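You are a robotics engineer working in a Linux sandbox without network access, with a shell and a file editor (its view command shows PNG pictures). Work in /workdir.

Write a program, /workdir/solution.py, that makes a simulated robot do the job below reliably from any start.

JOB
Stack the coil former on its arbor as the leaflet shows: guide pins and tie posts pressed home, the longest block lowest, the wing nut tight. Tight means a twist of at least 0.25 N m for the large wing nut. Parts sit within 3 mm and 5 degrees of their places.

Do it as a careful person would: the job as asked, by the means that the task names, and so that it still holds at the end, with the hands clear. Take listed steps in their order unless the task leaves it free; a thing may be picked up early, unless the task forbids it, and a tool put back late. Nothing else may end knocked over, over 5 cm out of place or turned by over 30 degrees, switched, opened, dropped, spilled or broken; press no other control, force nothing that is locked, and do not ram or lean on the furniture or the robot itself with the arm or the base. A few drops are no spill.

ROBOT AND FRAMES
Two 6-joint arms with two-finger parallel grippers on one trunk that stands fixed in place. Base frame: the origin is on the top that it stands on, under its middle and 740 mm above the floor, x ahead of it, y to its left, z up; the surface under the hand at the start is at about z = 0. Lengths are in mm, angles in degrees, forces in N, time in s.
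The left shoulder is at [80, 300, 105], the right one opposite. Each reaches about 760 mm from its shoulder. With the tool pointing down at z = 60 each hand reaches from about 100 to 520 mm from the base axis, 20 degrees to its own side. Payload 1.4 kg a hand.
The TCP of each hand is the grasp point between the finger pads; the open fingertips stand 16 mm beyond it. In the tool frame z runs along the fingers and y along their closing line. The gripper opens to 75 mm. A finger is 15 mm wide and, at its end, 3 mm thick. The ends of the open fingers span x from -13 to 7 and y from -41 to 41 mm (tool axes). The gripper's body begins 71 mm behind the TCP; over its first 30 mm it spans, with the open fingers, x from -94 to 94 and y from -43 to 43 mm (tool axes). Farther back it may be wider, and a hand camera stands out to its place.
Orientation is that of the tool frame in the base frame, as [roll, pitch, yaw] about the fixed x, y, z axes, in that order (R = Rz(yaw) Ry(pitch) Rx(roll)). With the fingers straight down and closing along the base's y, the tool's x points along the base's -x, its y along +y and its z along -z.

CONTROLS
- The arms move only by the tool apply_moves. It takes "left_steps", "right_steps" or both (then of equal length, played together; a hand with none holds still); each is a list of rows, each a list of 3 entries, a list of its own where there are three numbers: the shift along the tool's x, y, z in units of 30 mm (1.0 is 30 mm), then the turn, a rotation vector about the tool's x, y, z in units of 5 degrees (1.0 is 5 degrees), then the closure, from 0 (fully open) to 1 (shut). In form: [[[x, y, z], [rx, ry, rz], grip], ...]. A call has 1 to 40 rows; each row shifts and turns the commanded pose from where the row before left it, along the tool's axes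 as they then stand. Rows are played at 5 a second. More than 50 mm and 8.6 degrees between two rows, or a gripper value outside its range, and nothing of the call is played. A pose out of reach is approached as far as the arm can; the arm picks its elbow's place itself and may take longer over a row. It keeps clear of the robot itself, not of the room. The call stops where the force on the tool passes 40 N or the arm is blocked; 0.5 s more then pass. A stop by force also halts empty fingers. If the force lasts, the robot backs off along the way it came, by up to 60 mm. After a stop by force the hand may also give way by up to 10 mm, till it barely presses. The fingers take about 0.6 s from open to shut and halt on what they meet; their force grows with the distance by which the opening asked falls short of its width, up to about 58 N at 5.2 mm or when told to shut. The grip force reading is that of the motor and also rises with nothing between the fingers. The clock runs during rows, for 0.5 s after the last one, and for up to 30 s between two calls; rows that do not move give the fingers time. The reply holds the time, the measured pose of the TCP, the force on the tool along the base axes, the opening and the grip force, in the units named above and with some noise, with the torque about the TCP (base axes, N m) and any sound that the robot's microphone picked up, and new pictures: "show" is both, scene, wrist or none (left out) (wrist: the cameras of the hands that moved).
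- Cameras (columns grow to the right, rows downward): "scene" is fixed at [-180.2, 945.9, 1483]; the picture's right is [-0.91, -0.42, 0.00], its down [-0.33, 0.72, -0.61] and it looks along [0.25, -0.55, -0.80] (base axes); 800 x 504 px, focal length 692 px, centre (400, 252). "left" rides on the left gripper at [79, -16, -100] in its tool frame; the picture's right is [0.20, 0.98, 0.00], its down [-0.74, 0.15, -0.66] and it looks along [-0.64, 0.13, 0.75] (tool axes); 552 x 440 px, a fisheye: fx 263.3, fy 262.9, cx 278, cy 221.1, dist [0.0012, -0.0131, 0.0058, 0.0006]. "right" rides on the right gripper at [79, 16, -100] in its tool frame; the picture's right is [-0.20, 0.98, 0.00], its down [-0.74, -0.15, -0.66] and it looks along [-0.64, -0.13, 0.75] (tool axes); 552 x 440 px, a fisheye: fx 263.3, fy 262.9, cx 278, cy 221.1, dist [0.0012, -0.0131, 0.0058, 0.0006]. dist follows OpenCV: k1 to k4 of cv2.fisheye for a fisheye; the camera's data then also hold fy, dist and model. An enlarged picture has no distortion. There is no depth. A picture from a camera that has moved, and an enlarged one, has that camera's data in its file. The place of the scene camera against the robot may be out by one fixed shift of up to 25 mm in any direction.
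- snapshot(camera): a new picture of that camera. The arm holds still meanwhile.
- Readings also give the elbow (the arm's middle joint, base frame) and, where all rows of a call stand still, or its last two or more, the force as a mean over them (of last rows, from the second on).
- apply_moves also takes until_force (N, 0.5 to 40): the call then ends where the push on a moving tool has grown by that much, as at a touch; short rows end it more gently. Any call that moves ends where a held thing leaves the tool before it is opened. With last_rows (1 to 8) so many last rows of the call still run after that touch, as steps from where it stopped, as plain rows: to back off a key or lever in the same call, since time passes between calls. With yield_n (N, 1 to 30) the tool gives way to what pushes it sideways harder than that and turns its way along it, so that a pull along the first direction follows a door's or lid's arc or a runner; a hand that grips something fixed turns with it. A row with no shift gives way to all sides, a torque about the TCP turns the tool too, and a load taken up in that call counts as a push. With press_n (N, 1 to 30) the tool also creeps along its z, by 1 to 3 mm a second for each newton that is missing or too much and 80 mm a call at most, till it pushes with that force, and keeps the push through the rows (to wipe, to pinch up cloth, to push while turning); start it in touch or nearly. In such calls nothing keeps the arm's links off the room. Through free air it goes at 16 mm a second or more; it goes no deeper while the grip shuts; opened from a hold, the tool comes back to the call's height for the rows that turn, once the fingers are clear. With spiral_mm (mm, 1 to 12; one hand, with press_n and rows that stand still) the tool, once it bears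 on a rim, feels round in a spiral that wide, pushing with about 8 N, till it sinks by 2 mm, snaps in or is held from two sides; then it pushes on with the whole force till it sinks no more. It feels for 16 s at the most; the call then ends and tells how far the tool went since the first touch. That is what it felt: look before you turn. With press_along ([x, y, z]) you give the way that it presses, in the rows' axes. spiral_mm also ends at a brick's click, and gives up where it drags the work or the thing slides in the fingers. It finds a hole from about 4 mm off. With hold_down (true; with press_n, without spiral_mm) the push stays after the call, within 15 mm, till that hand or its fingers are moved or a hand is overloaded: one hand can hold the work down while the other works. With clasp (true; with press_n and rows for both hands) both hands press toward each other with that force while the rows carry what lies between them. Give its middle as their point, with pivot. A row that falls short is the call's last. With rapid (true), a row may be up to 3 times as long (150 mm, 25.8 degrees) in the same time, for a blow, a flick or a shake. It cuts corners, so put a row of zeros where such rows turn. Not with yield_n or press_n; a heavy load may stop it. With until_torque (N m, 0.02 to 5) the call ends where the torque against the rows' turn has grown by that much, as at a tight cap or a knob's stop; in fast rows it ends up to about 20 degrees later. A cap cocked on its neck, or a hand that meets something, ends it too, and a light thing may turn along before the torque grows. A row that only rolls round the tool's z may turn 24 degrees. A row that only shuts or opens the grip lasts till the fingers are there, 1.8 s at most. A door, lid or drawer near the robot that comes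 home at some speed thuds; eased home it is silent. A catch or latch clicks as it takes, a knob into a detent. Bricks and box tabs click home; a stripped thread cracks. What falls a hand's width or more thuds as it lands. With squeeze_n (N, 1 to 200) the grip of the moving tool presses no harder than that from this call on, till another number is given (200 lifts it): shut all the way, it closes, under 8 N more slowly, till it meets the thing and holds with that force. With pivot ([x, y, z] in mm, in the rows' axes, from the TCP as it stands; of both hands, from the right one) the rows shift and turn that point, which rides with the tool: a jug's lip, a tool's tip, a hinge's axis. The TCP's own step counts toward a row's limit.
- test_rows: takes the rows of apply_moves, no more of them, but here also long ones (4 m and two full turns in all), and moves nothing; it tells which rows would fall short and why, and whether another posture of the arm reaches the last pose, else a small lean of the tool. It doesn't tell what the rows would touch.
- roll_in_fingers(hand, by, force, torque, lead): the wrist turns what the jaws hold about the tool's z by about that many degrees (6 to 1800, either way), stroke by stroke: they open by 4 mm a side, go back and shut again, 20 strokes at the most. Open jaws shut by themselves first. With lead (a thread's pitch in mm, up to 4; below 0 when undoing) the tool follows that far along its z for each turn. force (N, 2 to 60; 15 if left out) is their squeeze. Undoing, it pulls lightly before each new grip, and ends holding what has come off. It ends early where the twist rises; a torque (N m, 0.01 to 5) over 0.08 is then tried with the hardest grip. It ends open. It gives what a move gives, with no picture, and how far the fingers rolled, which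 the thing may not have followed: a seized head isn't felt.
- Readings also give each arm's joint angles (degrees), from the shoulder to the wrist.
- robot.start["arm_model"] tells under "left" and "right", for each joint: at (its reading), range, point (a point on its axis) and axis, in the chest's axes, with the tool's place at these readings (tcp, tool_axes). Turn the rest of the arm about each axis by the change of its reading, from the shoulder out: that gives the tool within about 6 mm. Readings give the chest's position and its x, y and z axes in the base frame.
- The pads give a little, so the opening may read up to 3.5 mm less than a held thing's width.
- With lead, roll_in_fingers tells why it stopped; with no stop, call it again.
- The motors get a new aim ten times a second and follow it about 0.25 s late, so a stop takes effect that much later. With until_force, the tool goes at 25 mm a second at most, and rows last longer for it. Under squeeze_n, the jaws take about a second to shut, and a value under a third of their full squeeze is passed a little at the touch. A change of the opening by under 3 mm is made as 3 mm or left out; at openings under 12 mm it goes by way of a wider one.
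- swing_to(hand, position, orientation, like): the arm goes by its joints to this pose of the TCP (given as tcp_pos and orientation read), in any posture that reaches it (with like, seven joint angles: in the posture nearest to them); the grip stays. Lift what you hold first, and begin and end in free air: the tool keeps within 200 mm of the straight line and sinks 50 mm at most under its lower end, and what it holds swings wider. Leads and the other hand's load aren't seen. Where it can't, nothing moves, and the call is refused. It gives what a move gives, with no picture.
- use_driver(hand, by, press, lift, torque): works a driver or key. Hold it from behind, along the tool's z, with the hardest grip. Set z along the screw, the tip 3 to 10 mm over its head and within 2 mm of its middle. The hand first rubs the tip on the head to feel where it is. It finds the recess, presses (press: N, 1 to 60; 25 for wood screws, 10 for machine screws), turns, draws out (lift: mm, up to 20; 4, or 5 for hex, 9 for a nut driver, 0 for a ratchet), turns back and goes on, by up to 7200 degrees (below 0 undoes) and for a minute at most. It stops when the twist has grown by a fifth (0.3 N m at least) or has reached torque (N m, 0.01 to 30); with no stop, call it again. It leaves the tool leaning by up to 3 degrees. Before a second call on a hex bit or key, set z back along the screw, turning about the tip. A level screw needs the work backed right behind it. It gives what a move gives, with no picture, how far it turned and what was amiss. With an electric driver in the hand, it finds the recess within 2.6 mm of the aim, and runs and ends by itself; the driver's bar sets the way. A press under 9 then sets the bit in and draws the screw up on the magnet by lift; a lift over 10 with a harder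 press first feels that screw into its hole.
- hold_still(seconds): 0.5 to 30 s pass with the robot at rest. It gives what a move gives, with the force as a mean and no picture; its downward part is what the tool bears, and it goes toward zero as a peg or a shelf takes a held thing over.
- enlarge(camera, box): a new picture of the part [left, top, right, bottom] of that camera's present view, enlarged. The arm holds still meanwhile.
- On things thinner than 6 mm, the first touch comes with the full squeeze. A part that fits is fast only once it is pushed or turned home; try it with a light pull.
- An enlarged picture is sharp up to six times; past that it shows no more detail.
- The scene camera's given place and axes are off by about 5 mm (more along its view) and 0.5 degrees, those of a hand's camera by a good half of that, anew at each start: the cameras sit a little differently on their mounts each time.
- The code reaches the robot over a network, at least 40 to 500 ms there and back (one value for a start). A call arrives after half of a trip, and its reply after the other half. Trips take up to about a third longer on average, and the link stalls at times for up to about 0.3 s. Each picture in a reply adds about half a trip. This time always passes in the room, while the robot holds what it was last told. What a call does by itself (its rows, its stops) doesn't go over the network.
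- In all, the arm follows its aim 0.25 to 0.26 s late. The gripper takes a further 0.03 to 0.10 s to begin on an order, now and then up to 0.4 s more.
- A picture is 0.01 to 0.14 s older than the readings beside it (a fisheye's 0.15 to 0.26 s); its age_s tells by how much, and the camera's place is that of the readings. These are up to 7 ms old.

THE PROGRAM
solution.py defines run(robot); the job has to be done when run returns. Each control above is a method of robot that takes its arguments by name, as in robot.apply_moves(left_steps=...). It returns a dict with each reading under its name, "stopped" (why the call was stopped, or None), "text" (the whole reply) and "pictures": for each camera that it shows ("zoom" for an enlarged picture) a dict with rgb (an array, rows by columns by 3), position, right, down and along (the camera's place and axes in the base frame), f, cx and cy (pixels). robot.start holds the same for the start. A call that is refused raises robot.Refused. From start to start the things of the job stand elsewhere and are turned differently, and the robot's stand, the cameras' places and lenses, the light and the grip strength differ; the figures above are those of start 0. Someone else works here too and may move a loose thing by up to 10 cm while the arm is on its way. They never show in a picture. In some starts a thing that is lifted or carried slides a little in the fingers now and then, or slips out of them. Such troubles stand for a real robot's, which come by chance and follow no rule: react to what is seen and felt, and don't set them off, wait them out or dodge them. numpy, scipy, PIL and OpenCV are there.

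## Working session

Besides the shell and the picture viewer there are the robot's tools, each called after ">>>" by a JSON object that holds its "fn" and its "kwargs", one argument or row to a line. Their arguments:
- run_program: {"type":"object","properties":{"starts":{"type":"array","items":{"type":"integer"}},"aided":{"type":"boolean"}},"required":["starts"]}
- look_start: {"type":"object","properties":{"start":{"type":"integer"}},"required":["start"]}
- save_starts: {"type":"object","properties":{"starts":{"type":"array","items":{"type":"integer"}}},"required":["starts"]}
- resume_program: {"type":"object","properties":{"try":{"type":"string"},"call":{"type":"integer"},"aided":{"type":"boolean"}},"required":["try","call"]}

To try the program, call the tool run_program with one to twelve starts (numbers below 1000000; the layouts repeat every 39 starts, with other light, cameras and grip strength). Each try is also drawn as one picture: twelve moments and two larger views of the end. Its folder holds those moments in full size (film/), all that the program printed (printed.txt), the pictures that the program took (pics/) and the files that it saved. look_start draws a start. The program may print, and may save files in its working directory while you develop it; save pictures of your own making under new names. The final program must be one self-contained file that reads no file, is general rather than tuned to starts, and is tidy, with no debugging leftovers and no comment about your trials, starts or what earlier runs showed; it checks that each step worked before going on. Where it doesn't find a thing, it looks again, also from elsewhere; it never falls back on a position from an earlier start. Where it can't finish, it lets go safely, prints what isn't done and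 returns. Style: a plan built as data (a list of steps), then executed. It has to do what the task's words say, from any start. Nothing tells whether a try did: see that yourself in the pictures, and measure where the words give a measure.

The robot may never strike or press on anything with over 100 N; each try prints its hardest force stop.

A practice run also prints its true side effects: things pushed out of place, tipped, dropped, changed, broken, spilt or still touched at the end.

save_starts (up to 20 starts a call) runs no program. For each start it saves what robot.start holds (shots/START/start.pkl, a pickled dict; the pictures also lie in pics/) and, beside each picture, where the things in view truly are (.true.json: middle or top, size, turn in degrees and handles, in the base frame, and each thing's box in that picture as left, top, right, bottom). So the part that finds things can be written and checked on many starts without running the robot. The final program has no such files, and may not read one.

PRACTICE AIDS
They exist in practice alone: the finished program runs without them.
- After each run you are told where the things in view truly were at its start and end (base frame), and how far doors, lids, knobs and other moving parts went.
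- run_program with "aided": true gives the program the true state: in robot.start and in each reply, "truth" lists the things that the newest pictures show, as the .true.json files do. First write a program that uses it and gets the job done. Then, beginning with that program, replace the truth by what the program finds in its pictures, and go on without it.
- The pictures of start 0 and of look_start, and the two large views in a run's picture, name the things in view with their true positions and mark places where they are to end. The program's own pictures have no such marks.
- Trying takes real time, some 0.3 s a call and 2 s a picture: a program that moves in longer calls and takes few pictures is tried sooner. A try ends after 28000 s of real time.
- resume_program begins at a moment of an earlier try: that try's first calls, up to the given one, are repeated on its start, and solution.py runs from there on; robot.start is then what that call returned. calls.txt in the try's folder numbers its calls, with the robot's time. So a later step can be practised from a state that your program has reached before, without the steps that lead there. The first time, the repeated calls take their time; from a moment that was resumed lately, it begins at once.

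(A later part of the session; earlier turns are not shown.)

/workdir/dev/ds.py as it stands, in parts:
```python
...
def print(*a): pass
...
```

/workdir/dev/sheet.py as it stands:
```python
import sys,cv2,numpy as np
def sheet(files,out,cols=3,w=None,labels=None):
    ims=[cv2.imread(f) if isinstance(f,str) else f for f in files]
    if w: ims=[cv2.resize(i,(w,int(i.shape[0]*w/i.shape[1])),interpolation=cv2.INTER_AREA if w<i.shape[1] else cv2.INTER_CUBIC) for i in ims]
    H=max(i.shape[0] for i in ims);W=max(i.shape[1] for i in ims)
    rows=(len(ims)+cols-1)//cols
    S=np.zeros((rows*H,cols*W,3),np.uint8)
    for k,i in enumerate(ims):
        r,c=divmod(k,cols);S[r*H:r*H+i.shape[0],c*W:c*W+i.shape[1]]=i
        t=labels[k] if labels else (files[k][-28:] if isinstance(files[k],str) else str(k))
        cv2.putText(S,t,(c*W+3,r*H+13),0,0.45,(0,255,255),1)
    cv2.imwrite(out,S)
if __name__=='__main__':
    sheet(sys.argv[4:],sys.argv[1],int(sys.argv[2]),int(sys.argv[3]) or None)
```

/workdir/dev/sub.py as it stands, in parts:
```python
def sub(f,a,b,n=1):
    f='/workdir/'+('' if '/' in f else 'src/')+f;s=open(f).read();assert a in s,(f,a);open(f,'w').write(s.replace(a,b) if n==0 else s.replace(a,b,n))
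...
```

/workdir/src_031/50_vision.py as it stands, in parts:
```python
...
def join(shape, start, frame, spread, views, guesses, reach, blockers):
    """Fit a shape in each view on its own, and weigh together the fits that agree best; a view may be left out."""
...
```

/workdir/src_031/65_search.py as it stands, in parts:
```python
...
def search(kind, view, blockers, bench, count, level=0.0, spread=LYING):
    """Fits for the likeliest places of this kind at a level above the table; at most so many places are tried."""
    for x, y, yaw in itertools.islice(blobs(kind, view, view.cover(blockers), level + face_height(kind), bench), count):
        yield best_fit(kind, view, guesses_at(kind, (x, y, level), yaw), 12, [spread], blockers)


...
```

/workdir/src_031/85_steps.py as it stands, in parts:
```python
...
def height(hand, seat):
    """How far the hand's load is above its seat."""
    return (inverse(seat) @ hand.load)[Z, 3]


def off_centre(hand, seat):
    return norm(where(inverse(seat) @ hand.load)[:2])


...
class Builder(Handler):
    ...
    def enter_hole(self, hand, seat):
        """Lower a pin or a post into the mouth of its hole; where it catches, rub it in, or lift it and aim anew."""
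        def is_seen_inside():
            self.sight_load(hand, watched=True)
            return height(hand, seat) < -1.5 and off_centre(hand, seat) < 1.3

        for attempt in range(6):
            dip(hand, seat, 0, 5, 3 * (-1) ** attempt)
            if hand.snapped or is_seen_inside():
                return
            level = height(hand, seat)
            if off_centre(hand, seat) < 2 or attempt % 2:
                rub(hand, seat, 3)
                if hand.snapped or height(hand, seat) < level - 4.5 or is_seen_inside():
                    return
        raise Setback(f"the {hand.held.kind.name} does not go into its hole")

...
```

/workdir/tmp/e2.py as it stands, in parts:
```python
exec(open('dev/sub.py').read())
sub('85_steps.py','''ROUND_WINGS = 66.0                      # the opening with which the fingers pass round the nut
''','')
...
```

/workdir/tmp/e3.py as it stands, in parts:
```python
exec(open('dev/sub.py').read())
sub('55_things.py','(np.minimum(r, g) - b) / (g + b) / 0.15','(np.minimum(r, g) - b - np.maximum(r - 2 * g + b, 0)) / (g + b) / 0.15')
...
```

```bash
cd /workdir && cat dev/pics.py | head -40; cat dev/lib.py; python dev/pics.py 031_start428 4 400 76 77 79 80 103 104 123 124
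```

```text
"""pics.py RUN cols width call... : contact sheet of the pictures taken at these calls"""
import sys;sys.path.insert(0,'/workdir/dev')
import pickle,glob,os
from sheet import sheet
def files(run):
    L=pickle.load(open(f'/workdir/runs/{run}/log.pkl','rb'))
    fs=sorted(glob.glob(f'/workdir/runs/{run}/pics/*.png'),key=lambda f:int(os.path.basename(f).split('_')[0]))
    fs=[f for f in fs if not os.path.basename(f).startswith('000_')]
    ns=[n for n,(nm,a,r) in enumerate(L) if n and not isinstance(r,str) for p in r['pictures']]
    return dict(zip(ns[::-1],fs[::-1]))
if __name__=='__main__':
    out=[];lab=[];run=sys.argv[1]
    for a in sys.argv[4:]:
        if 'start' in a: run=a;continue
        F=files(run);n=max(k for k in F if k<=int(a));out.append(F[n]);lab.append(f'{run[-3:]}:{n}')
    sheet(out,'/workdir/tmp/s.png',int(sys.argv[2]),int(sys.argv[3]),lab)
"""load all src modules into one namespace"""
import glob,sys,pickle,json,os,re,time
sys.path.insert(0,'/workdir/dev')
from sheet import sheet
for _f in sorted(glob.glob('/workdir/src/[0-9]*.py')):
    exec(compile(open(_f).read(),_f,'exec'))
if os.path.exists('/workdir/tmp/s.png'): os.remove('/workdir/tmp/s.png')
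np.set_printoptions(precision=2,suppress=True,linewidth=200)
@functools.lru_cache(maxsize=4)
def load_log(run):
    L=pickle.load(open(f'/workdir/runs/{run}/log.pkl','rb'))
    files=sorted(glob.glob(f'/workdir/runs/{run}/pics/*.png'),key=lambda f:int(os.path.basename(f).split('_')[0]))
    for k,p in L[0][2]['pictures'].items(): p['file']=f'/workdir/runs/{run}/pics/000_{k}.png'
    files=[f for f in files if not os.path.basename(f).startswith('000_')]
    ps=[p for nm,a,r in L[1:] if not isinstance(r,str) for p in r['pictures'].values()]
    for p,f in zip(ps[::-1],files[::-1]): p['file']=f
    return L
def with_rgb(run,n,r):
    r=dict(r);r['pictures']={k:dict(p,rgb=cv2.imread(p['file'])[:,:,::-1].copy() if os.path.exists(p.get('file','')) else np.ones((440,552,3),np.uint8)) for k,p in r['pictures'].items()};return r
class Replay:
    class Refused(Exception): pass
    class End(BaseException): pass
    def __init__(s,run,until=None):
        s.run=run;s.log=load_log(run);s.n=0;s.start=with_rgb(run,0,s.log[0][2]);s.until=until or len(s.log)-1;s.t=0
    def __getattr__(s,name):
        def call(**k):
            if s.n>=s.until: raise s.End('end of log')
            s.n+=1;nm,args,r=s.log[s.n]
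            if nm!=name: raise s.End(f'call {s.n}: {name} but log has {nm}')
            if isinstance(r,str): raise s.Refused(r)
            s.t=r.get('t',s.t);return with_rgb(s.run,s.n,r)
        return call
def truths(run):
    out={}
    for nm,a,r in load_log(run):
        if isinstance(r,str): continue
        tr=r.get('truth') or []
        for l in (tr.values() if isinstance(tr,dict) else [tr]):
            for t in l:
                c=np.array(t['centre'])
                if not any(norm(c-np.array(o['centre']))<4 for o in out.setdefault(t['name'],[])): out[t['name']].append(t)
    return out
def survey_views(run):
    """Hands and views of a logged run (uncalibrated)"""
    R=Replay(run);H={n:Hand(R,n) for n in('left','right')};V=[]
    for n,(nm,a,r) in enumerate(R.log):
        if nm=='apply_moves' or nm=='swing_to':
            h=H[a['hand'] if nm=='swing_to' else 'left' if 'left_steps' in a else 'right']
            if nm=='swing_to': h.aim=backward(h.reading,h.side)
            else:
                T=forward(h.aim,h.side)
                for s,w,g in a[h.name+'_steps']: T=T@twist(np.r_[np.array(s)*30,np.array(w)*5])
                h.aim=backward(T,h.side)
            if not isinstance(r,str): h.take(r)
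        elif nm in('snapshot','enlarge'):
            V.append(View(H[a['camera']],list(with_rgb(run,n,r)['pictures'].values())[0]));V[-1].n=n
    return H,V
def draw(view,items,k=1,blockers=(),crop=None):
    """items: (shape,pose[,bgr])"""
    im=cv2.resize(view.picture['rgb'][:,:,::-1],None,fx=k,fy=k,interpolation=cv2.INTER_CUBIC)
    for it in items:
        for u in (view.expect(it[0],it[1],blockers)[1]+.5)*k-.5:
            cv2.circle(im,(int(u[0]*16),int(u[1]*16)),10 if k<2 else 14,it[2] if len(it)>2 else (255,0,255),-1,cv2.LINE_AA,4)
    if crop is not None:
        c=view.pixels(np.asarray(crop[0],float));im=cv2.getRectSubPix(im,(crop[1],crop[1]),tuple(float(x) for x in c*k))
    return im
def calibrated(st,run='011'):
    D=pickle.load(open(f'/workdir/tmp/cal_{st}.pkl','rb'));w=World(Replay(f'{run}_start{st}'));w.arbor.pose=D['arbor'];V=[]
    for h in w.hands: h.model.errors=D['errors'][h.name]
    for d in D['views']:
        h=w.hands[d['hand']=='right'];h.joints=d['joints'];V.append(View(h,d['picture']))
    return w,V
def ray(view,px):
    p=view.picture;d=(np.array(px,float)-[p['cx'],p['cy']])/[p['f'],p.get('fy',p['f'])]
    if p.get('model')=='fisheye':
        r=norm(d);a=r
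        for _ in range(8): a=r/np.polyval([*p['dist'][::-1],1],a*a)
        d=np.r_[d/r*np.sin(a),np.cos(a)]
    else: d=unit(np.r_[d,1])
    return view.pose[:3,:3]@d
def on_plane(view,px,z):
    d=ray(view,px);return view.eye+d*(z-view.eye[2])/d[2]
def triangulate(obs):
    A=[];b=[]
    for v,px in obs:
        d=ray(v,px);P=np.eye(3)-np.outer(d,d);A.append(P);b.append(P@v.eye)
    return np.linalg.lstsq(np.vstack(A),np.concatenate(b),rcond=None)[0]
def run_views(run,ns=None):
    """views of a logged run with its final calibration, by call number; things from world.pkl"""
    D=pickle.load(open(f'/workdir/runs/{run}/world.pkl','rb'));R=Replay(run);H={n:Hand(R,n) for n in('left','right')};V={}
    for h,e in zip(H.values(),D['errors']): h.model.errors=e
    for n,(nm,a,r) in enumerate(R.log):
        if nm in('apply_moves','swing_to'):
            h=H[a['hand'] if nm=='swing_to' else 'left' if 'left_steps' in a else 'right']
            if nm=='swing_to': h.aim=backward(h.reading,h.side)
            else:
                T=forward(h.aim,h.side)
                for s,w,g in a[h.name+'_steps']: T=T@twist(np.r_[np.array(s)*30,np.array(w)*5])
                h.aim=backward(T,h.side)
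            if not isinstance(r,str): h.take(r)
        elif nm in('snapshot','enlarge') and (ns is None or n in ns):
            V[n]=View(H[a['camera']],list(with_rgb(run,n,r)['pictures'].values())[0])
    return V,D['things']
def truth_world(n):
    """a World from the saved truth; the arbor's place is only guessed"""
    w=Builder(Fake(n));T=[]
    for f in glob.glob(f'/workdir/shots/{n}/pics/*.true.json'):
        for t in json.load(open(f))['things']:
            if not any(o['name']==t['name'] and norm(np.subtract(o['centre'],t['centre']))<4 for o in T): T.append(t)
    K={'cheek':PLATE,'red':RED,'yellow':YELLOW,'green':GREEN,'blue':BLUE,'white':WHITE,'guide':PIN,'brass':POST,'large':NUT}
    w.things.remove(w.all(UNSEEN)[0]);w.floor=10.
    for t in T:
        k=K.get(t['name'].split()[0]);c=t['centre']
        if k is None or not w.lost(k): continue
        P=shift(c[0],c[1])@turn(Z,t['yaw']-90*(k in(NUT,POST)))@k.rests[int(k is NUT and t['tilt']<95)]
        w.lost(k)[0].pose=shift(c[0],c[1],5) if k is PIN else P
        if k is PLATE: w.things.append(Thing(RIBS,P))
    a,b=[where(t.pose) for t in w.all(PIN)];w.all(PIN_BLOCK)[0].pose=shift(*((a+b)/2)[:2])@turn(Z,np.degrees(np.arctan2(*(a-b)[1::-1])))
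    c=np.mean([where(t.pose) for t in w.all(PLATE)],0);pts=np.vstack([carry(P,s.cloud) for s,P,_ in w.bodies()])
    def gap(x,y): return min(ARBOR.shape.distance(carry(inverse(shift(x,y,10)@turn(Z,90)),pts*[1,1,0])).min(),POST_BLOCK.shape.distance(carry(inverse(shift(x-105,y-55)@turn(Z,90)),pts*[1,1,0])).min(),20)-abs(y-c[1]+295)*.05-abs(x-385)*.05
    x,y=max(((x,y) for x in(285,335,385) for y in c[1]-np.arange(250,345,10)),key=lambda p:gap(*p))
    w.arbor.pose=shift(x,y,BASE_TOP)@turn(Z,90);w.all(POST_BLOCK)[0].pose=shift(x-105,y-55)@turn(Z,90);w.bench=BENCH+[x,y]
    w.things.append(Thing(LEAFLET,shift(x+192,y)@turn(Y,30)))
    return w
def trace(run,a,b):
    """aim less place of each joint after each call"""
    L=load_log(run);aim={}
    for n,(nm,k,r) in enumerate(L[:b+1]):
        if isinstance(r,str) or nm not in('apply_moves','swing_to'): continue
        name=k.get('hand') or ('left' if 'left_steps' in k else 'right');side=1 if name=='left' else -1
        P=shift(*r[name+'_tcp_pos']);P[:3,:3]=Rotation.from_euler('xyz',r[name+'_orientation'],degrees=True).as_matrix()
        if nm=='swing_to':
            T=shift(*k['position']);T[:3,:3]=Rotation.from_euler('xyz',k['orientation'],degrees=True).as_matrix()
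        else:
            T=aim[name]
            for s,w,g in k[name+'_steps']: T=T@twist(np.r_[np.array(s)*30,np.array(w)*5])
        aim[name]=T;q=backward(P,side)
        if n>=a: print(n,name[0],len(k.get(name+'_steps',[])),'q',q.round(1),'lag',(backward(T,side)-q).round(1),'z',round(P[2,3],1),'F',np.round(r[name+'_ft_force']),'w',r[name+'_grip_width'],(r['stopped'] or '')[:40])
def replay_from(run,tag,until=None):
    """(Replay, Builder) at a MARK of a logged run"""
    src=open('/workdir/dev/dbg.py').read();exec(src[src.index('def load_world'):src.index('def mark')],globals())
    n=int([l for l in open(f'/workdir/runs/{run}/notes.txt') if l.strip().endswith(f'MARK {tag}')][0].split()[0])
    R=Replay(run,until);R.n=n;R.start=[r for _,_,r in R.log[:n+1] if 'left_tcp_pos' in r][-1]
    return R,load_world(Builder,R,f'/workdir/runs/{run}/state_{tag}.pkl')
def spy(shape,IM,R,calls,**k):
    """draw the best fit of this shape in the views at these calls"""
    global fit
    f0=fit;best={}
    def fit(sh,start,frame,spread,views,blockers=(),*a,**kw):
        F=f0(sh,start,frame,spread,views,blockers,*a,**kw)
        if sh is shape and R.n in calls and F.support>best.get(R.n,0):
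            best[R.n]=F.support
            for i,v in enumerate(views):
                s=f0(sh,F.pose,frame,[.01]*6,[v],blockers,(2,))
                im=draw(v,[(sh,F.pose),(ARBOR.shape,W.arbor.pose,(0,255,0))],1,[b for b in blockers if b[0] is not ARBOR.shape]);cv2.putText(im,f'{F.support:.2f} own {s.support:.2f} seen {s.seen:.2f}',(60,30),0,.8,(0,255,255),2);IM[R.n,i]=im
        return F
```

View /workdir/tmp/s.png

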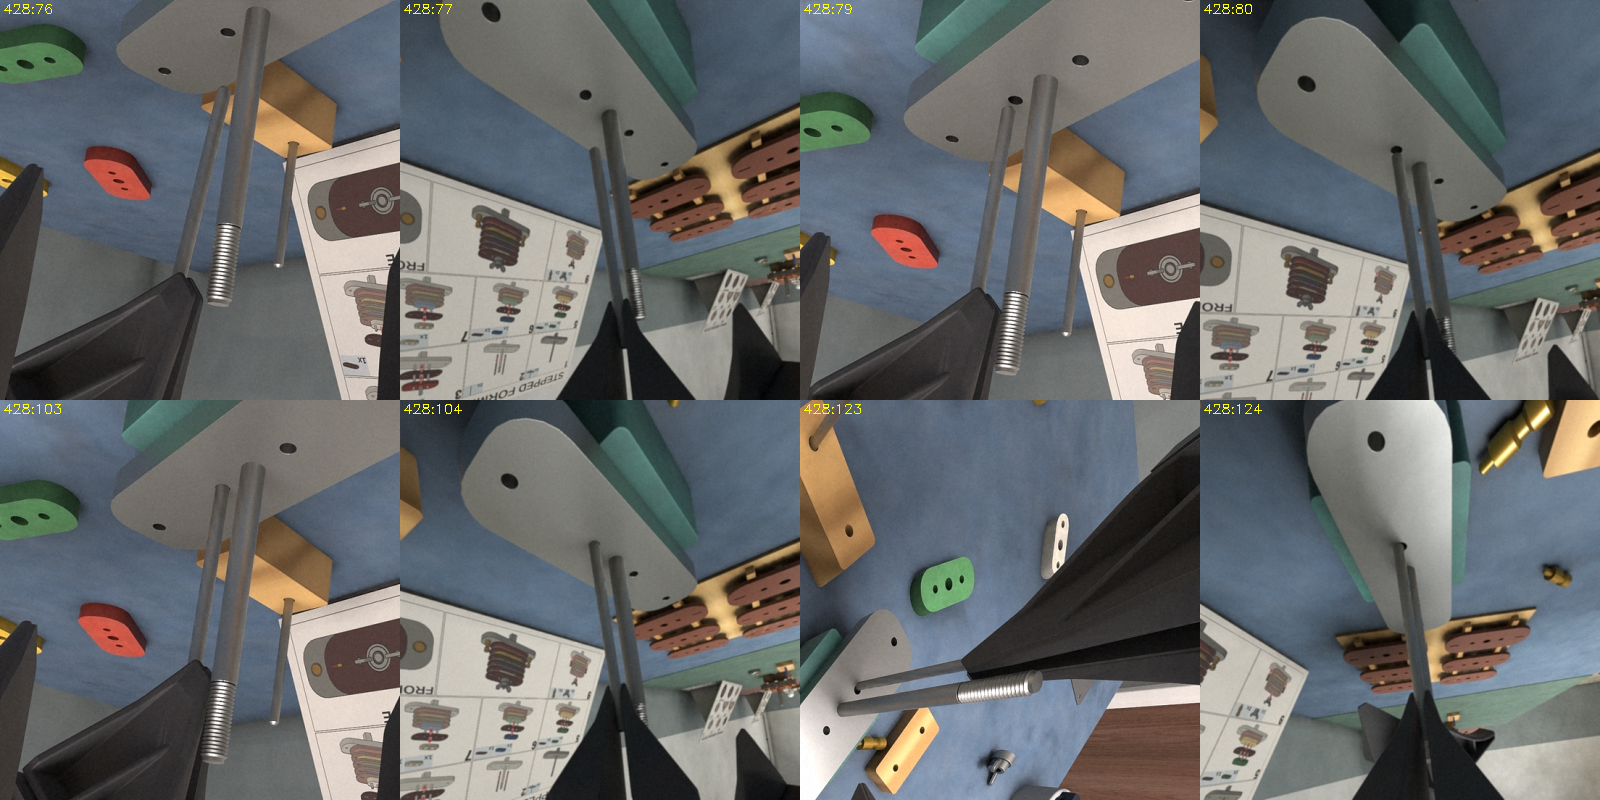

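```bash
cd /workdir && cat > tmp/g7.py <<'EOF'
import glob,re,numpy as np
for f in sorted(glob.glob('/workdir/runs/0[23]*/notes.txt')):
    if int(f.split('/')[3][:3])<26: continue
    L=open(f).read().split('\n');mark=None
    for i,l in enumerate(L):
        if 'MARK' in l: mark=l.split()[-1]
        if mark in('0','1','13','14') and ' load ' in l and ' at ' in l and re.search('dip|rub',L[i-1]):
            v=np.array(re.search(r'at \[(.*?)\]',l)[1].split(),float)
            if np.hypot(*v[:2])<0.6 and v[2]>-1.5:
                nxt=[re.sub(r'.* at ','',x).split('F')[0].strip()[:40] if 'load' in x else ' '.join(x.split()[2:5]) for x in L[i+1:i+4]]
                print(f.split('/')[3][2:],mark,L[i-1].split()[2],l.split()[3],v[:3],nxt)
EOF
python tmp/g7.py
```

```text
7_start208 0 dip 0.9 [-0.4  0.1 -1.4] ['dip 0 5', '[-0.5 -0.2 -0.9  0.1  0.2 -0.2]', 'rub 3']
7_start208 0 dip 0.87 [-0.5 -0.2 -0.9] ['rub 3', '[ 0.3  0.1 -3.5 -0.  -0.4  0.1]', 'HEARD snap']
7_start210 1 dip 0.7 [ 0.4  0.4 -1.3] ['rub 3', '[ 0.  -0.1 -4.9 -0.4 -0.7  0.1]', 'HEARD snap']
7_start213 13 dip 0.82 [ 0.5 -0.3 -1.4] ['dip 0 5', '[ 0.5 -0.4 -1.4 -0.1 -0.1 -0.2]', 'rub 3']
7_start218 1 dip 0.91 [-0.  -0.2 -1.4] ['dip 0 5', '[-0.4 -0.9 -1.1 -0.4  0.2  0.1]', 'rub 3']
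7_start219 1 dip 0.86 [-0.4 -0.1 -1. ] ['dip 0 5', '[-0.3 -0.  -2.9  0.   0.1  0.3]', 'HEARD snap']
7_start222 0 dip 0.88 [ 0.4 -0.1 -1.3] ['dip 0 5', '[ 0.2 -0.2 -2.7  0.2 -0.1 -0.3]', 'HEARD snap']
7_start225 1 dip 0.83 [ 0.2  0.3 -0.8] ['dip 0 5', '[ 0.6 -0.  -0.7  0.6 -0.8  0.5]', 'rub 3']
7_start226 0 dip 0.78 [-0.5 -0.  -1.4] ['dip 0 5', '[-0.3  0.  -2.6 -0.4 -0.2 -0.7]', 'HEARD snap']
7_start227 1 dip 0.81 [ 0.2  0.2 -1.2] ['rub 3', '[-0.2  0.1 -3.4  0.7 -0.1  0.1]', 'HEARD snap']
7_start230 1 dip 0.86 [-0.4 -0.3 -1.3] ['rub 3', '[ 0.1  0.1 -4.2  0.1 -0.4 -0.7]', 'HEARD snap']
9_start244 0 rub 0.84 [0.5 0.  2.2] ['dip 0 5', '[ 7.7 -3.2  2.5 -1.1 -1.9  0.4]', 'dip 0 5']
9_start244 0 rub 0.84 [0.5 0.1 0.5] ['dip 0 5', '[ 2.3  0.1  4.6 -0.3 -0.7 -0. ]', 'dip 0 5']
0_start283 0 rub 0.96 [0.3 0.4 0.7] ['Setback: the guide', '107 242s   load 0.75 [-1.1 -0.1  0.1  0.', 'placing 11 low']
0_start283 0 dip 0.91 [-0.1  0.2 -1. ] ['rub 3', '[-0.5 -0.3 -5.3 -0.   0.1  0.1]', 'HEARD snap']
0_start349 0 dip 0.95 [ 0.1  0.1 -1.2] ['rub 3', '[ 0.2  0.2 -2.4  0.2  0.1 -0.1]', 'HEARD snap']
1_start428 0 rub 0.7 [-0.2 -0.2  4.3] ['dip 0 5', '[ 0.6 -2.   0.1 -1.3  0.1  0.4]', 'dip 0 5']
1_start428 0 rub 0.73 [-0.4 -0.2  3.9] ['dip 0 5', '[-0.2  0.   5.5 -0.4  0.7  0.2]', 'rub 3']
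1_start428 0 dip 0.89 [-0.2  0.   5.5] ['rub 3', '[-1.3 -2.7  8.9 -1.2  0.7 -0. ]', 'dip 0 5']
1_start428 0 dip 0.66 [0.2 0.1 6.3] ['rub 3', '[ 0.3  0.7  2.4 -0.2  0.1  0.6]', 'Setback: the guide']
1_start453 1 dip 0.96 [-0.1 -0.1 -1.1] ['rub 3', '[ 0.1  0.3 -3.2  0.1  0.1 -0.2]', 'HEARD snap']
1_start484 1 dip 0.87 [ 0.4 -0.1 -1.4] ['rub 3', '[ 0.1 -0.  -4.4 -0.2  0.3 -0. ]', 'HEARD snap']
```

```bash
cd /workdir && python - <<'EOF'
exec(open('dev/sub.py').read())
sub('85_steps.py','''                if hand.snapped or height(hand, seat) < level - 4.5 or is_seen_inside():
''','''                if hand.snapped or height(hand, seat) < level - 4.5 or is_seen_inside() or off_centre(hand, seat) < 0.6:
''')
EOF
cat src/10_geometry.py src/20_shapes.py src/30_kinematics.py; ls src
```

```text
"""Stack the coil former on its arbor as the leaflet shows.

The hand cameras find every part by colour and fit its known shape to the edges in the picture.  Sightings of
the arbor correct the arms' readings as the work goes on.  Grips and paths are searched in a model of the table,
and each step of PLAN is checked by sight before the next begins.

Lengths are in mm, angles in degrees, forces in N.  A pose is a 4 x 4 matrix; most helpers take stacks of them.
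"""
import contextlib
import functools
import itertools
import math
import re
from dataclasses import dataclass, field, replace

import cv2
import numpy as np
from scipy.sparse.csgraph import dijkstra
from scipy.spatial import ConvexHull
from scipy.spatial.distance import cdist
from scipy.spatial.transform import Rotation

# ---------------------------------------------------------------------------------------------------- geometry

RAD = math.pi / 180
X, Y, Z = 0, 1, 2
inverse = np.linalg.inv


class Setback(Exception):
    """An attempt did not work; the message tells why."""


def norm(vectors):
    return np.linalg.norm(vectors, axis=-1)


def unit(vectors):
    return vectors / (norm(vectors)[..., None] + 1e-12)


def grid(*values):
    """All combinations of the values, as one flat array for each of them."""
    return [axis.ravel() for axis in np.meshgrid(*values, indexing="ij")]


def shift(x=0.0, y=0.0, z=0.0):
    offset = np.stack(np.broadcast_arrays(x, y, z), -1)
    pose = np.zeros(offset.shape[:-1] + (4, 4)) + np.eye(4)
    pose[..., :3, 3] = offset
    return pose


def turn(axis, degrees):
    angle = np.asarray(degrees, float) * RAD
    pose = np.zeros(angle.shape + (4, 4)) + np.eye(4)
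    i, j = (axis + 1) % 3, (axis + 2) % 3
    pose[..., i, i] = pose[..., j, j] = np.cos(angle)
    pose[..., j, i], pose[..., i, j] = np.sin(angle), -np.sin(angle)
    return pose


def twist(motion):
    """The pose for a shift and a rotation vector, six numbers in all."""
    motion = np.asarray(motion, float)
    pose = shift(*np.moveaxis(motion[..., :3], -1, 0))
    rotation = Rotation.from_rotvec(motion[..., 3:].reshape(-1, 3), degrees=True)
    pose[..., :3, :3] = rotation.as_matrix().reshape(pose.shape[:-2] + (3, 3))
    return pose


def untwist(pose):
    vector = Rotation.from_matrix(pose[..., :3, :3].reshape(-1, 3, 3)).as_rotvec(degrees=True)
    return np.concatenate([where(pose), vector.reshape(pose.shape[:-2] + (3,))], -1)


def where(pose):
    return pose[..., :3, 3]


def carry(pose, points):
    return np.asarray(points, float) @ pose[:3, :3].T + pose[:3, 3]


def yaw_of(pose, axis=X):
    return np.degrees(np.arctan2(pose[..., 1, axis], pose[..., 0, axis]))


def about(frame, angles, rise=0.0):
    """Motions round and along the z axis of a frame."""
    return frame @ shift(z=rise) @ turn(Z, angles) @ inverse(frame)


def between(start, end, fractions):
    """Poses on the straight way from one pose to another."""
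    return start @ twist(np.outer(fractions, untwist(inverse(start) @ end)))


def tool_pose(heading, lean, roll=0.0):
    """Fingers down, camera looking along the heading; a lean swings the fingers ahead and lowers the camera."""
    return turn(Z, heading) @ turn(Y, 180 - np.asarray(lean, float)) @ turn(X, roll)


# ------------------------------------------------------------------------------------------------------ shapes

def box(xs, ys, zs):
    return np.column_stack(grid(xs, ys, zs)).astype(float)


def slab(length, width, radius, low, high):
    """The corners of a plate with rounded ends."""
    angles = np.linspace(0, 90, 9) * RAD
    quarter = np.column_stack([length / 2 - radius * (1 - np.cos(angles)), width / 2 - radius * (1 - np.sin(angles))])
    return np.array([[sx * x, sy * y, z] for x, y in quarter for sx in (1, -1) for sy in (1, -1) for z in (low, high)])


def lathe(*profile):
    """The corners of a turned piece, from (radius, height) pairs."""
    angles = np.arange(0, 360, 15) * RAD
    return np.array([[r * math.cos(a), r * math.sin(a), z] for r, z in profile for a in angles])


class Shape:
    """A body of convex pieces, with samples of its edges (to see it) and of its surface (to avoid it).

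    An edge sample holds a point, the edge's direction and the normals of the two faces that meet there.
    Holes are given as (x, z, diameter) of their rims, which lie in the top or the bottom of the first piece.
    """

    def __init__(self, pieces, holes=(), step=3.0, spacing=5.0):
        self.hulls = [ConvexHull(corners) for corners in pieces]
        planes = [np.unique(hull.equations.round(4), axis=0) for hull in self.hulls]
        self.planes = np.vstack(planes)
        self.firsts = np.cumsum([0] + [len(p) for p in planes[:-1]])
        self.corners = np.vstack([hull.points[hull.vertices] for hull in self.hulls])
        self.middle = (self.corners.min(0) + self.corners.max(0)) / 2
        self.radius = norm(self.corners - self.middle).max()
        self.holes, self.step, self.spacing = holes, step, spacing

    def edges(self):
        samples = []
        for hull in self.hulls:
            normals = hull.equations[:, :3]
            for i, k in np.ndindex(hull.neighbors.shape):
                j = hull.neighbors[i, k]
                if i < j and normals[i] @ normals[j] < 0.9999:
                    a, b = hull.points[np.delete(hull.simplices[i], k)]
                    count = math.ceil(norm(b - a) / self.step)
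                    samples += [[a + (b - a) * (n + 0.5) / count, unit(b - a), normals[i], normals[j]]
                                for n in range(count)]
        points, _, first, second = np.swapaxes(samples, 0, 1)
        seam = (self.distance(points + first) < 0.42) | (self.distance(points + second) < 0.42)
        samples = list(np.array(samples)[~seam])
        for x, z, diameter in self.holes:
            face = [0, 0, 1 if z >= self.hulls[0].max_bound[Z] else -1]
            for rim in turn(Z, np.arange(0, 360, 22.5)):
                samples.append([rim[:3, X] * diameter / 2 + [x, 0, z], rim[:3, Y], face, face])
        return np.array(samples, float)

    def cloud(self):
        points = [self.corners, self.edges[:, 0]]
        random = np.random.default_rng(0)
        for hull in self.hulls:
            for a, b, c in hull.points[hull.simplices]:
                count = int(4 * norm(np.cross(b - a, c - a)) / self.spacing ** 2)
                points.append(random.dirichlet((1, 1, 1), count) @ [a, b, c])
        points = np.vstack(points)
        return points[np.unique(np.floor(points / self.spacing), axis=0, return_index=True)[1]]

    def distance(self, points):
        """How far each point lies outside the body, at least."""
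        heights = self.planes[:, :3] @ points.T + self.planes[:, 3:]
        return np.maximum.reduceat(heights, self.firsts).min(0)

    def hides(self, eye, points, grow=0.0):
        """Which points lie behind the body, grown by so much, as seen from the eye."""
        at_eye = (self.planes[:, :3] @ eye + self.planes[:, 3] - grow)[:, None]
        at_point = self.planes[:, :3] @ points.T + self.planes[:, 3:] - grow
        crossing = at_eye / (at_eye - at_point + 1e-9)
        enter = np.where(at_eye > 0, np.where(at_point > 0, 2, crossing), 0)
        leave = np.where((at_eye <= 0) & (at_point > 0), crossing, 1)
        return (np.maximum.reduceat(enter, self.firsts) < np.minimum.reduceat(leave, self.firsts)).any(0)

    def outline(self, eye):
        """The edge samples that face the eye: silhouettes, creases and rims of holes."""
        points, _, first, second = self.edges.swapaxes(0, 1)
        sight = unit(eye - points)
        facing = np.stack([(first * sight).sum(1), (second * sight).sum(1)])
        bend = (first * second).sum(1)
        silhouette = (facing[0] > 0) != (facing[1] > 0)
        crease = (facing.min(0) > 0) & (bend < 0.85)
        rim = (facing[0] > 0.3) & (bend > 0.99999)
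        edges = self.edges[silhouette | crease | rim]
        return edges[~self.hides(eye, edges[:, 0], -0.3)]


OPEN = 75.0
FINGER = [[(7, 16, 2.7), (-4, 16, 2.7), (-16.2, 2.2, 4), (-26.4, -13, 6), (8.6, -13, 6.7)],
          [(-26.4, -13, 6), (8.6, -13, 6.7), (-49, -45, 15), (9.2, -45, 19.3)],
          [(-49, -45, 15), (9.2, -45, 19.3), (9.5, -58, 25), (9.5, -71, 25), (-93, -71, 18), (-93, -56, 18)]]


def fingers(opening, count):
    """The outermost pieces of both fingers; FINGER gives each as (x, z, thickness) along its rim."""
    return [np.array([[x, side * (opening / 2 + out), z] for x, z, thick in rim for out in (0, thick)])
            for rim in FINGER[:count] for side in (1, -1)]


@functools.lru_cache(maxsize=None)
def gripper(opening, side=0):
    """The gripper in the tool frame; for the left (1) or right (-1) hand with its camera."""
    pieces = fingers(opening, 3) + [box((-95, 11), (-44, 44), (-94, -71)), box((-73, -11), (-31, 31), (-170, -94))]
    if side:
        pieces += [box((72, 104), (-16 * side - 15, -16 * side + 15), (-119, -86)),
                   np.vstack([box((-11, -10), (-12, 12), (-134, -112)), box((80, 81), (-24, 24), (-124, -106))])]
    return Shape(pieces, step=8, spacing=10)


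# -------------------------------------------------------------------------------------------------- kinematics

SHOULDER, UPPER_ARM, FOREARM, ELBOW_STEP, WRIST, HAND, TCP_STEP = 20.0, 264.0, 245.0, 60.0, 74.0, 165.7, 44.0
LOWEST = np.array([-148, -88, 22, -88, 12, -118.0])
HIGHEST = np.array([173, 118, 170, 88, 168, 118.0])
STIFFNESS = np.array([80, 80, 80, 10, 10, 10.0])                # N m per radian
FRICTION = np.array([0.5, 0.31, 0.83, 0.79, 0.8, 0.65])         # by so much a moving joint trails its aim
BACKLASH = np.array([0.17, 0.04, 0.03, 0.04, 0.10, 0.07])       # by so much more than its reading tells


def arm_base(side):
    return np.array([60.0, 300.0 * side, 105.0])


def links(joints, side):
    """The frames after each of the six joints, and the tool's."""
    q = np.moveaxis(np.asarray(joints, float), -1, 0)
    steps = [shift(*arm_base(side)) @ turn(Z, -side * q[0]),
             shift(SHOULDER) @ turn(Y, q[1]),
             shift(z=UPPER_ARM) @ turn(Y, q[2]),
             shift(-ELBOW_STEP, 0, FOREARM) @ turn(Y, q[3]),
             shift(z=WRIST) @ turn(X, side * (90 - q[4])),
             shift(z=HAND) @ turn(Z, -side * q[5]),
             shift(TCP_STEP)]
    return np.stack(list(itertools.accumulate(steps, np.matmul)), -3)


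def forward(joints, side):
    return links(joints, side)[..., -1, :, :]


def joint_axes(frames, side):
    axes = [(Z, -side), (Y, 1), (Y, 1), (Y, 1), (X, -side), (Z, -side)]
    return np.stack([sign * frames[..., n, :3, axis] for n, (axis, sign) in enumerate(axes)], -2)


def trailing(joints, side):
    """How far each aim lies past its joint after a move up, and after a move down; the shoulder's load adds to it."""
    shoulder, elbow, wrist = where(links(joints, side)[[1, 2, 4]])
    reach = norm((elbow + wrist - 2 * shoulder)[:2]) / 1000
    return np.outer([1, -1], FRICTION + [0, 2 * reach, 0, 0, 0, 0]) + [0, 0.04 - 0.6 * reach, -0.12, 0, 0, 0]


def deflection(joints, side, force, point):
    """How far the aims must lie past the joints for this force at a point."""
    frames = links(joints, side)
    moments = np.cross(point - where(frames[:6]), force) / 1000
    return (moments * joint_axes(frames, side)).sum(1) / STIFFNESS / RAD


def backward(pose, side):
    """The joint angles for tool poses; not a number where they lie too far."""
    along = pose[..., :3, Z]
    x, y, z = np.moveaxis(where(pose) - HAND * along - TCP_STEP * pose[..., :3, X] - arm_base(side), -1, 0)
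    swing = np.arctan2(y, x)
    ahead = along[..., X] * np.cos(swing) + along[..., Y] * np.sin(swing)
    aside = np.arcsin(np.clip(along[..., Y] * np.cos(swing) - along[..., X] * np.sin(swing), -1, 1))
    pitch = np.arctan2(ahead, along[..., Z]) % (2 * math.pi)
    out, up = np.hypot(x, y) - SHOULDER - WRIST * np.sin(pitch), z - WRIST * np.cos(pitch)
    lower = math.hypot(FOREARM, ELBOW_STEP)
    cosine = (out ** 2 + up ** 2 - UPPER_ARM ** 2 - lower ** 2) / (2 * UPPER_ARM * lower)
    bend = np.arccos(np.where(abs(cosine) <= 1, cosine, np.nan))
    shoulder = np.arctan2(out, up) - np.arctan2(lower * np.sin(bend), UPPER_ARM + lower * cosine)
    elbow = bend + math.atan2(ELBOW_STEP, FOREARM)
    wrist = (pitch - shoulder - elbow + math.pi) % (2 * math.pi) - math.pi
    rest = inverse(turn(Z, swing / RAD) @ turn(Y, pitch / RAD) @ turn(X, -aside / RAD)) @ pose
    return np.stack([-side * swing, shoulder, elbow, wrist, math.pi / 2 + side * aside,
                     -side * yaw_of(rest) * RAD], -1) / RAD


def leeway(joints):
    """How many degrees the joint that is nearest to its limit has left."""
    return np.nan_to_num(np.minimum(joints - LOWEST, HIGHEST - joints).min(-1), nan=-99)


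def arm_balls(joints, side):
    """Centres of balls of ARM_RADIUS that cover the arm from the shoulder to the wrist; eight for the upper arm."""
    frames = links(joints, side)
    shoulder, elbow, wrist, hand = (where(frames[..., n, :, :]) for n in (1, 2, 3, 4))
    bones = [shoulder, shoulder, elbow, where(frames[..., 2, :, :] @ shift(-ELBOW_STEP, 0, 50)), wrist, hand]
    return np.stack([a + (b - a) * (n + 1) / count for a, b, count in zip(bones, bones[1:], (1, 7, 2, 5, 2))
                     for n in range(count)], -2)


ARM_RADIUS = 48.0


class ArmModel:
    """Where the tool and its camera truly are at given readings.

    The errors are the joints' zero points, the shift of the arm's base, the camera's place on its mount and the
    joints' sag under the hand's weight.
    """

    SPREAD = np.array([2.5] * 6 + [9.0] * 3 + [2.0, 2.0, 3.5] + [0.3] * 3 + [0.12] * 4)

    def __init__(self, side, mount):
        self.side, self.mount = side, mount
        self.errors = np.zeros(len(self.SPREAD))
        self.offset = np.zeros(3)                       # a shift that they don't explain, seen in the present posture

    def true_joints(self, joints, errors):
        frames = links(joints, self.side)
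        levers = where(frames[..., 5:6, :, :] @ shift(z=-100)) - where(frames[..., :6, :, :])
        loads = (np.cross(levers, [0, 0, -0.01]) * joint_axes(frames, self.side)).sum(-1)
        sag = np.insert(errors[..., 15:] * [0.3, 0.3, 2, 2], [0, 4], 0, axis=-1)
        return joints + errors[..., :6] + sag * loads

    def tool(self, joints, errors=None):
        errors = self.errors if errors is None else errors
        pose = forward(self.true_joints(joints, errors), self.side)
        pose[..., :3, 3] += errors[..., 6:9] + self.offset
        return pose

    def lens(self, errors=None):
        """The camera in the tool frame."""
        return self.mount @ twist((self.errors if errors is None else errors)[..., 9:15])

    def camera(self, joints, errors=None):
        return self.tool(joints, errors) @ self.lens(errors)

    def joints(self, pose):
        wanted = backward(shift(*-self.errors[6:9] - self.offset) @ pose, self.side)
        guess = wanted - self.errors[:6]
        return guess + wanted - self.true_joints(guess, self.errors)


10_geometry.py
20_shapes.py
30_kinematics.py
40_hand.py
50_vision.py
55_things.py
60_space.py
65_search.py
70_world.py
75_grasps.py
80_handling.py
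85_steps.py
90_plan.py
```

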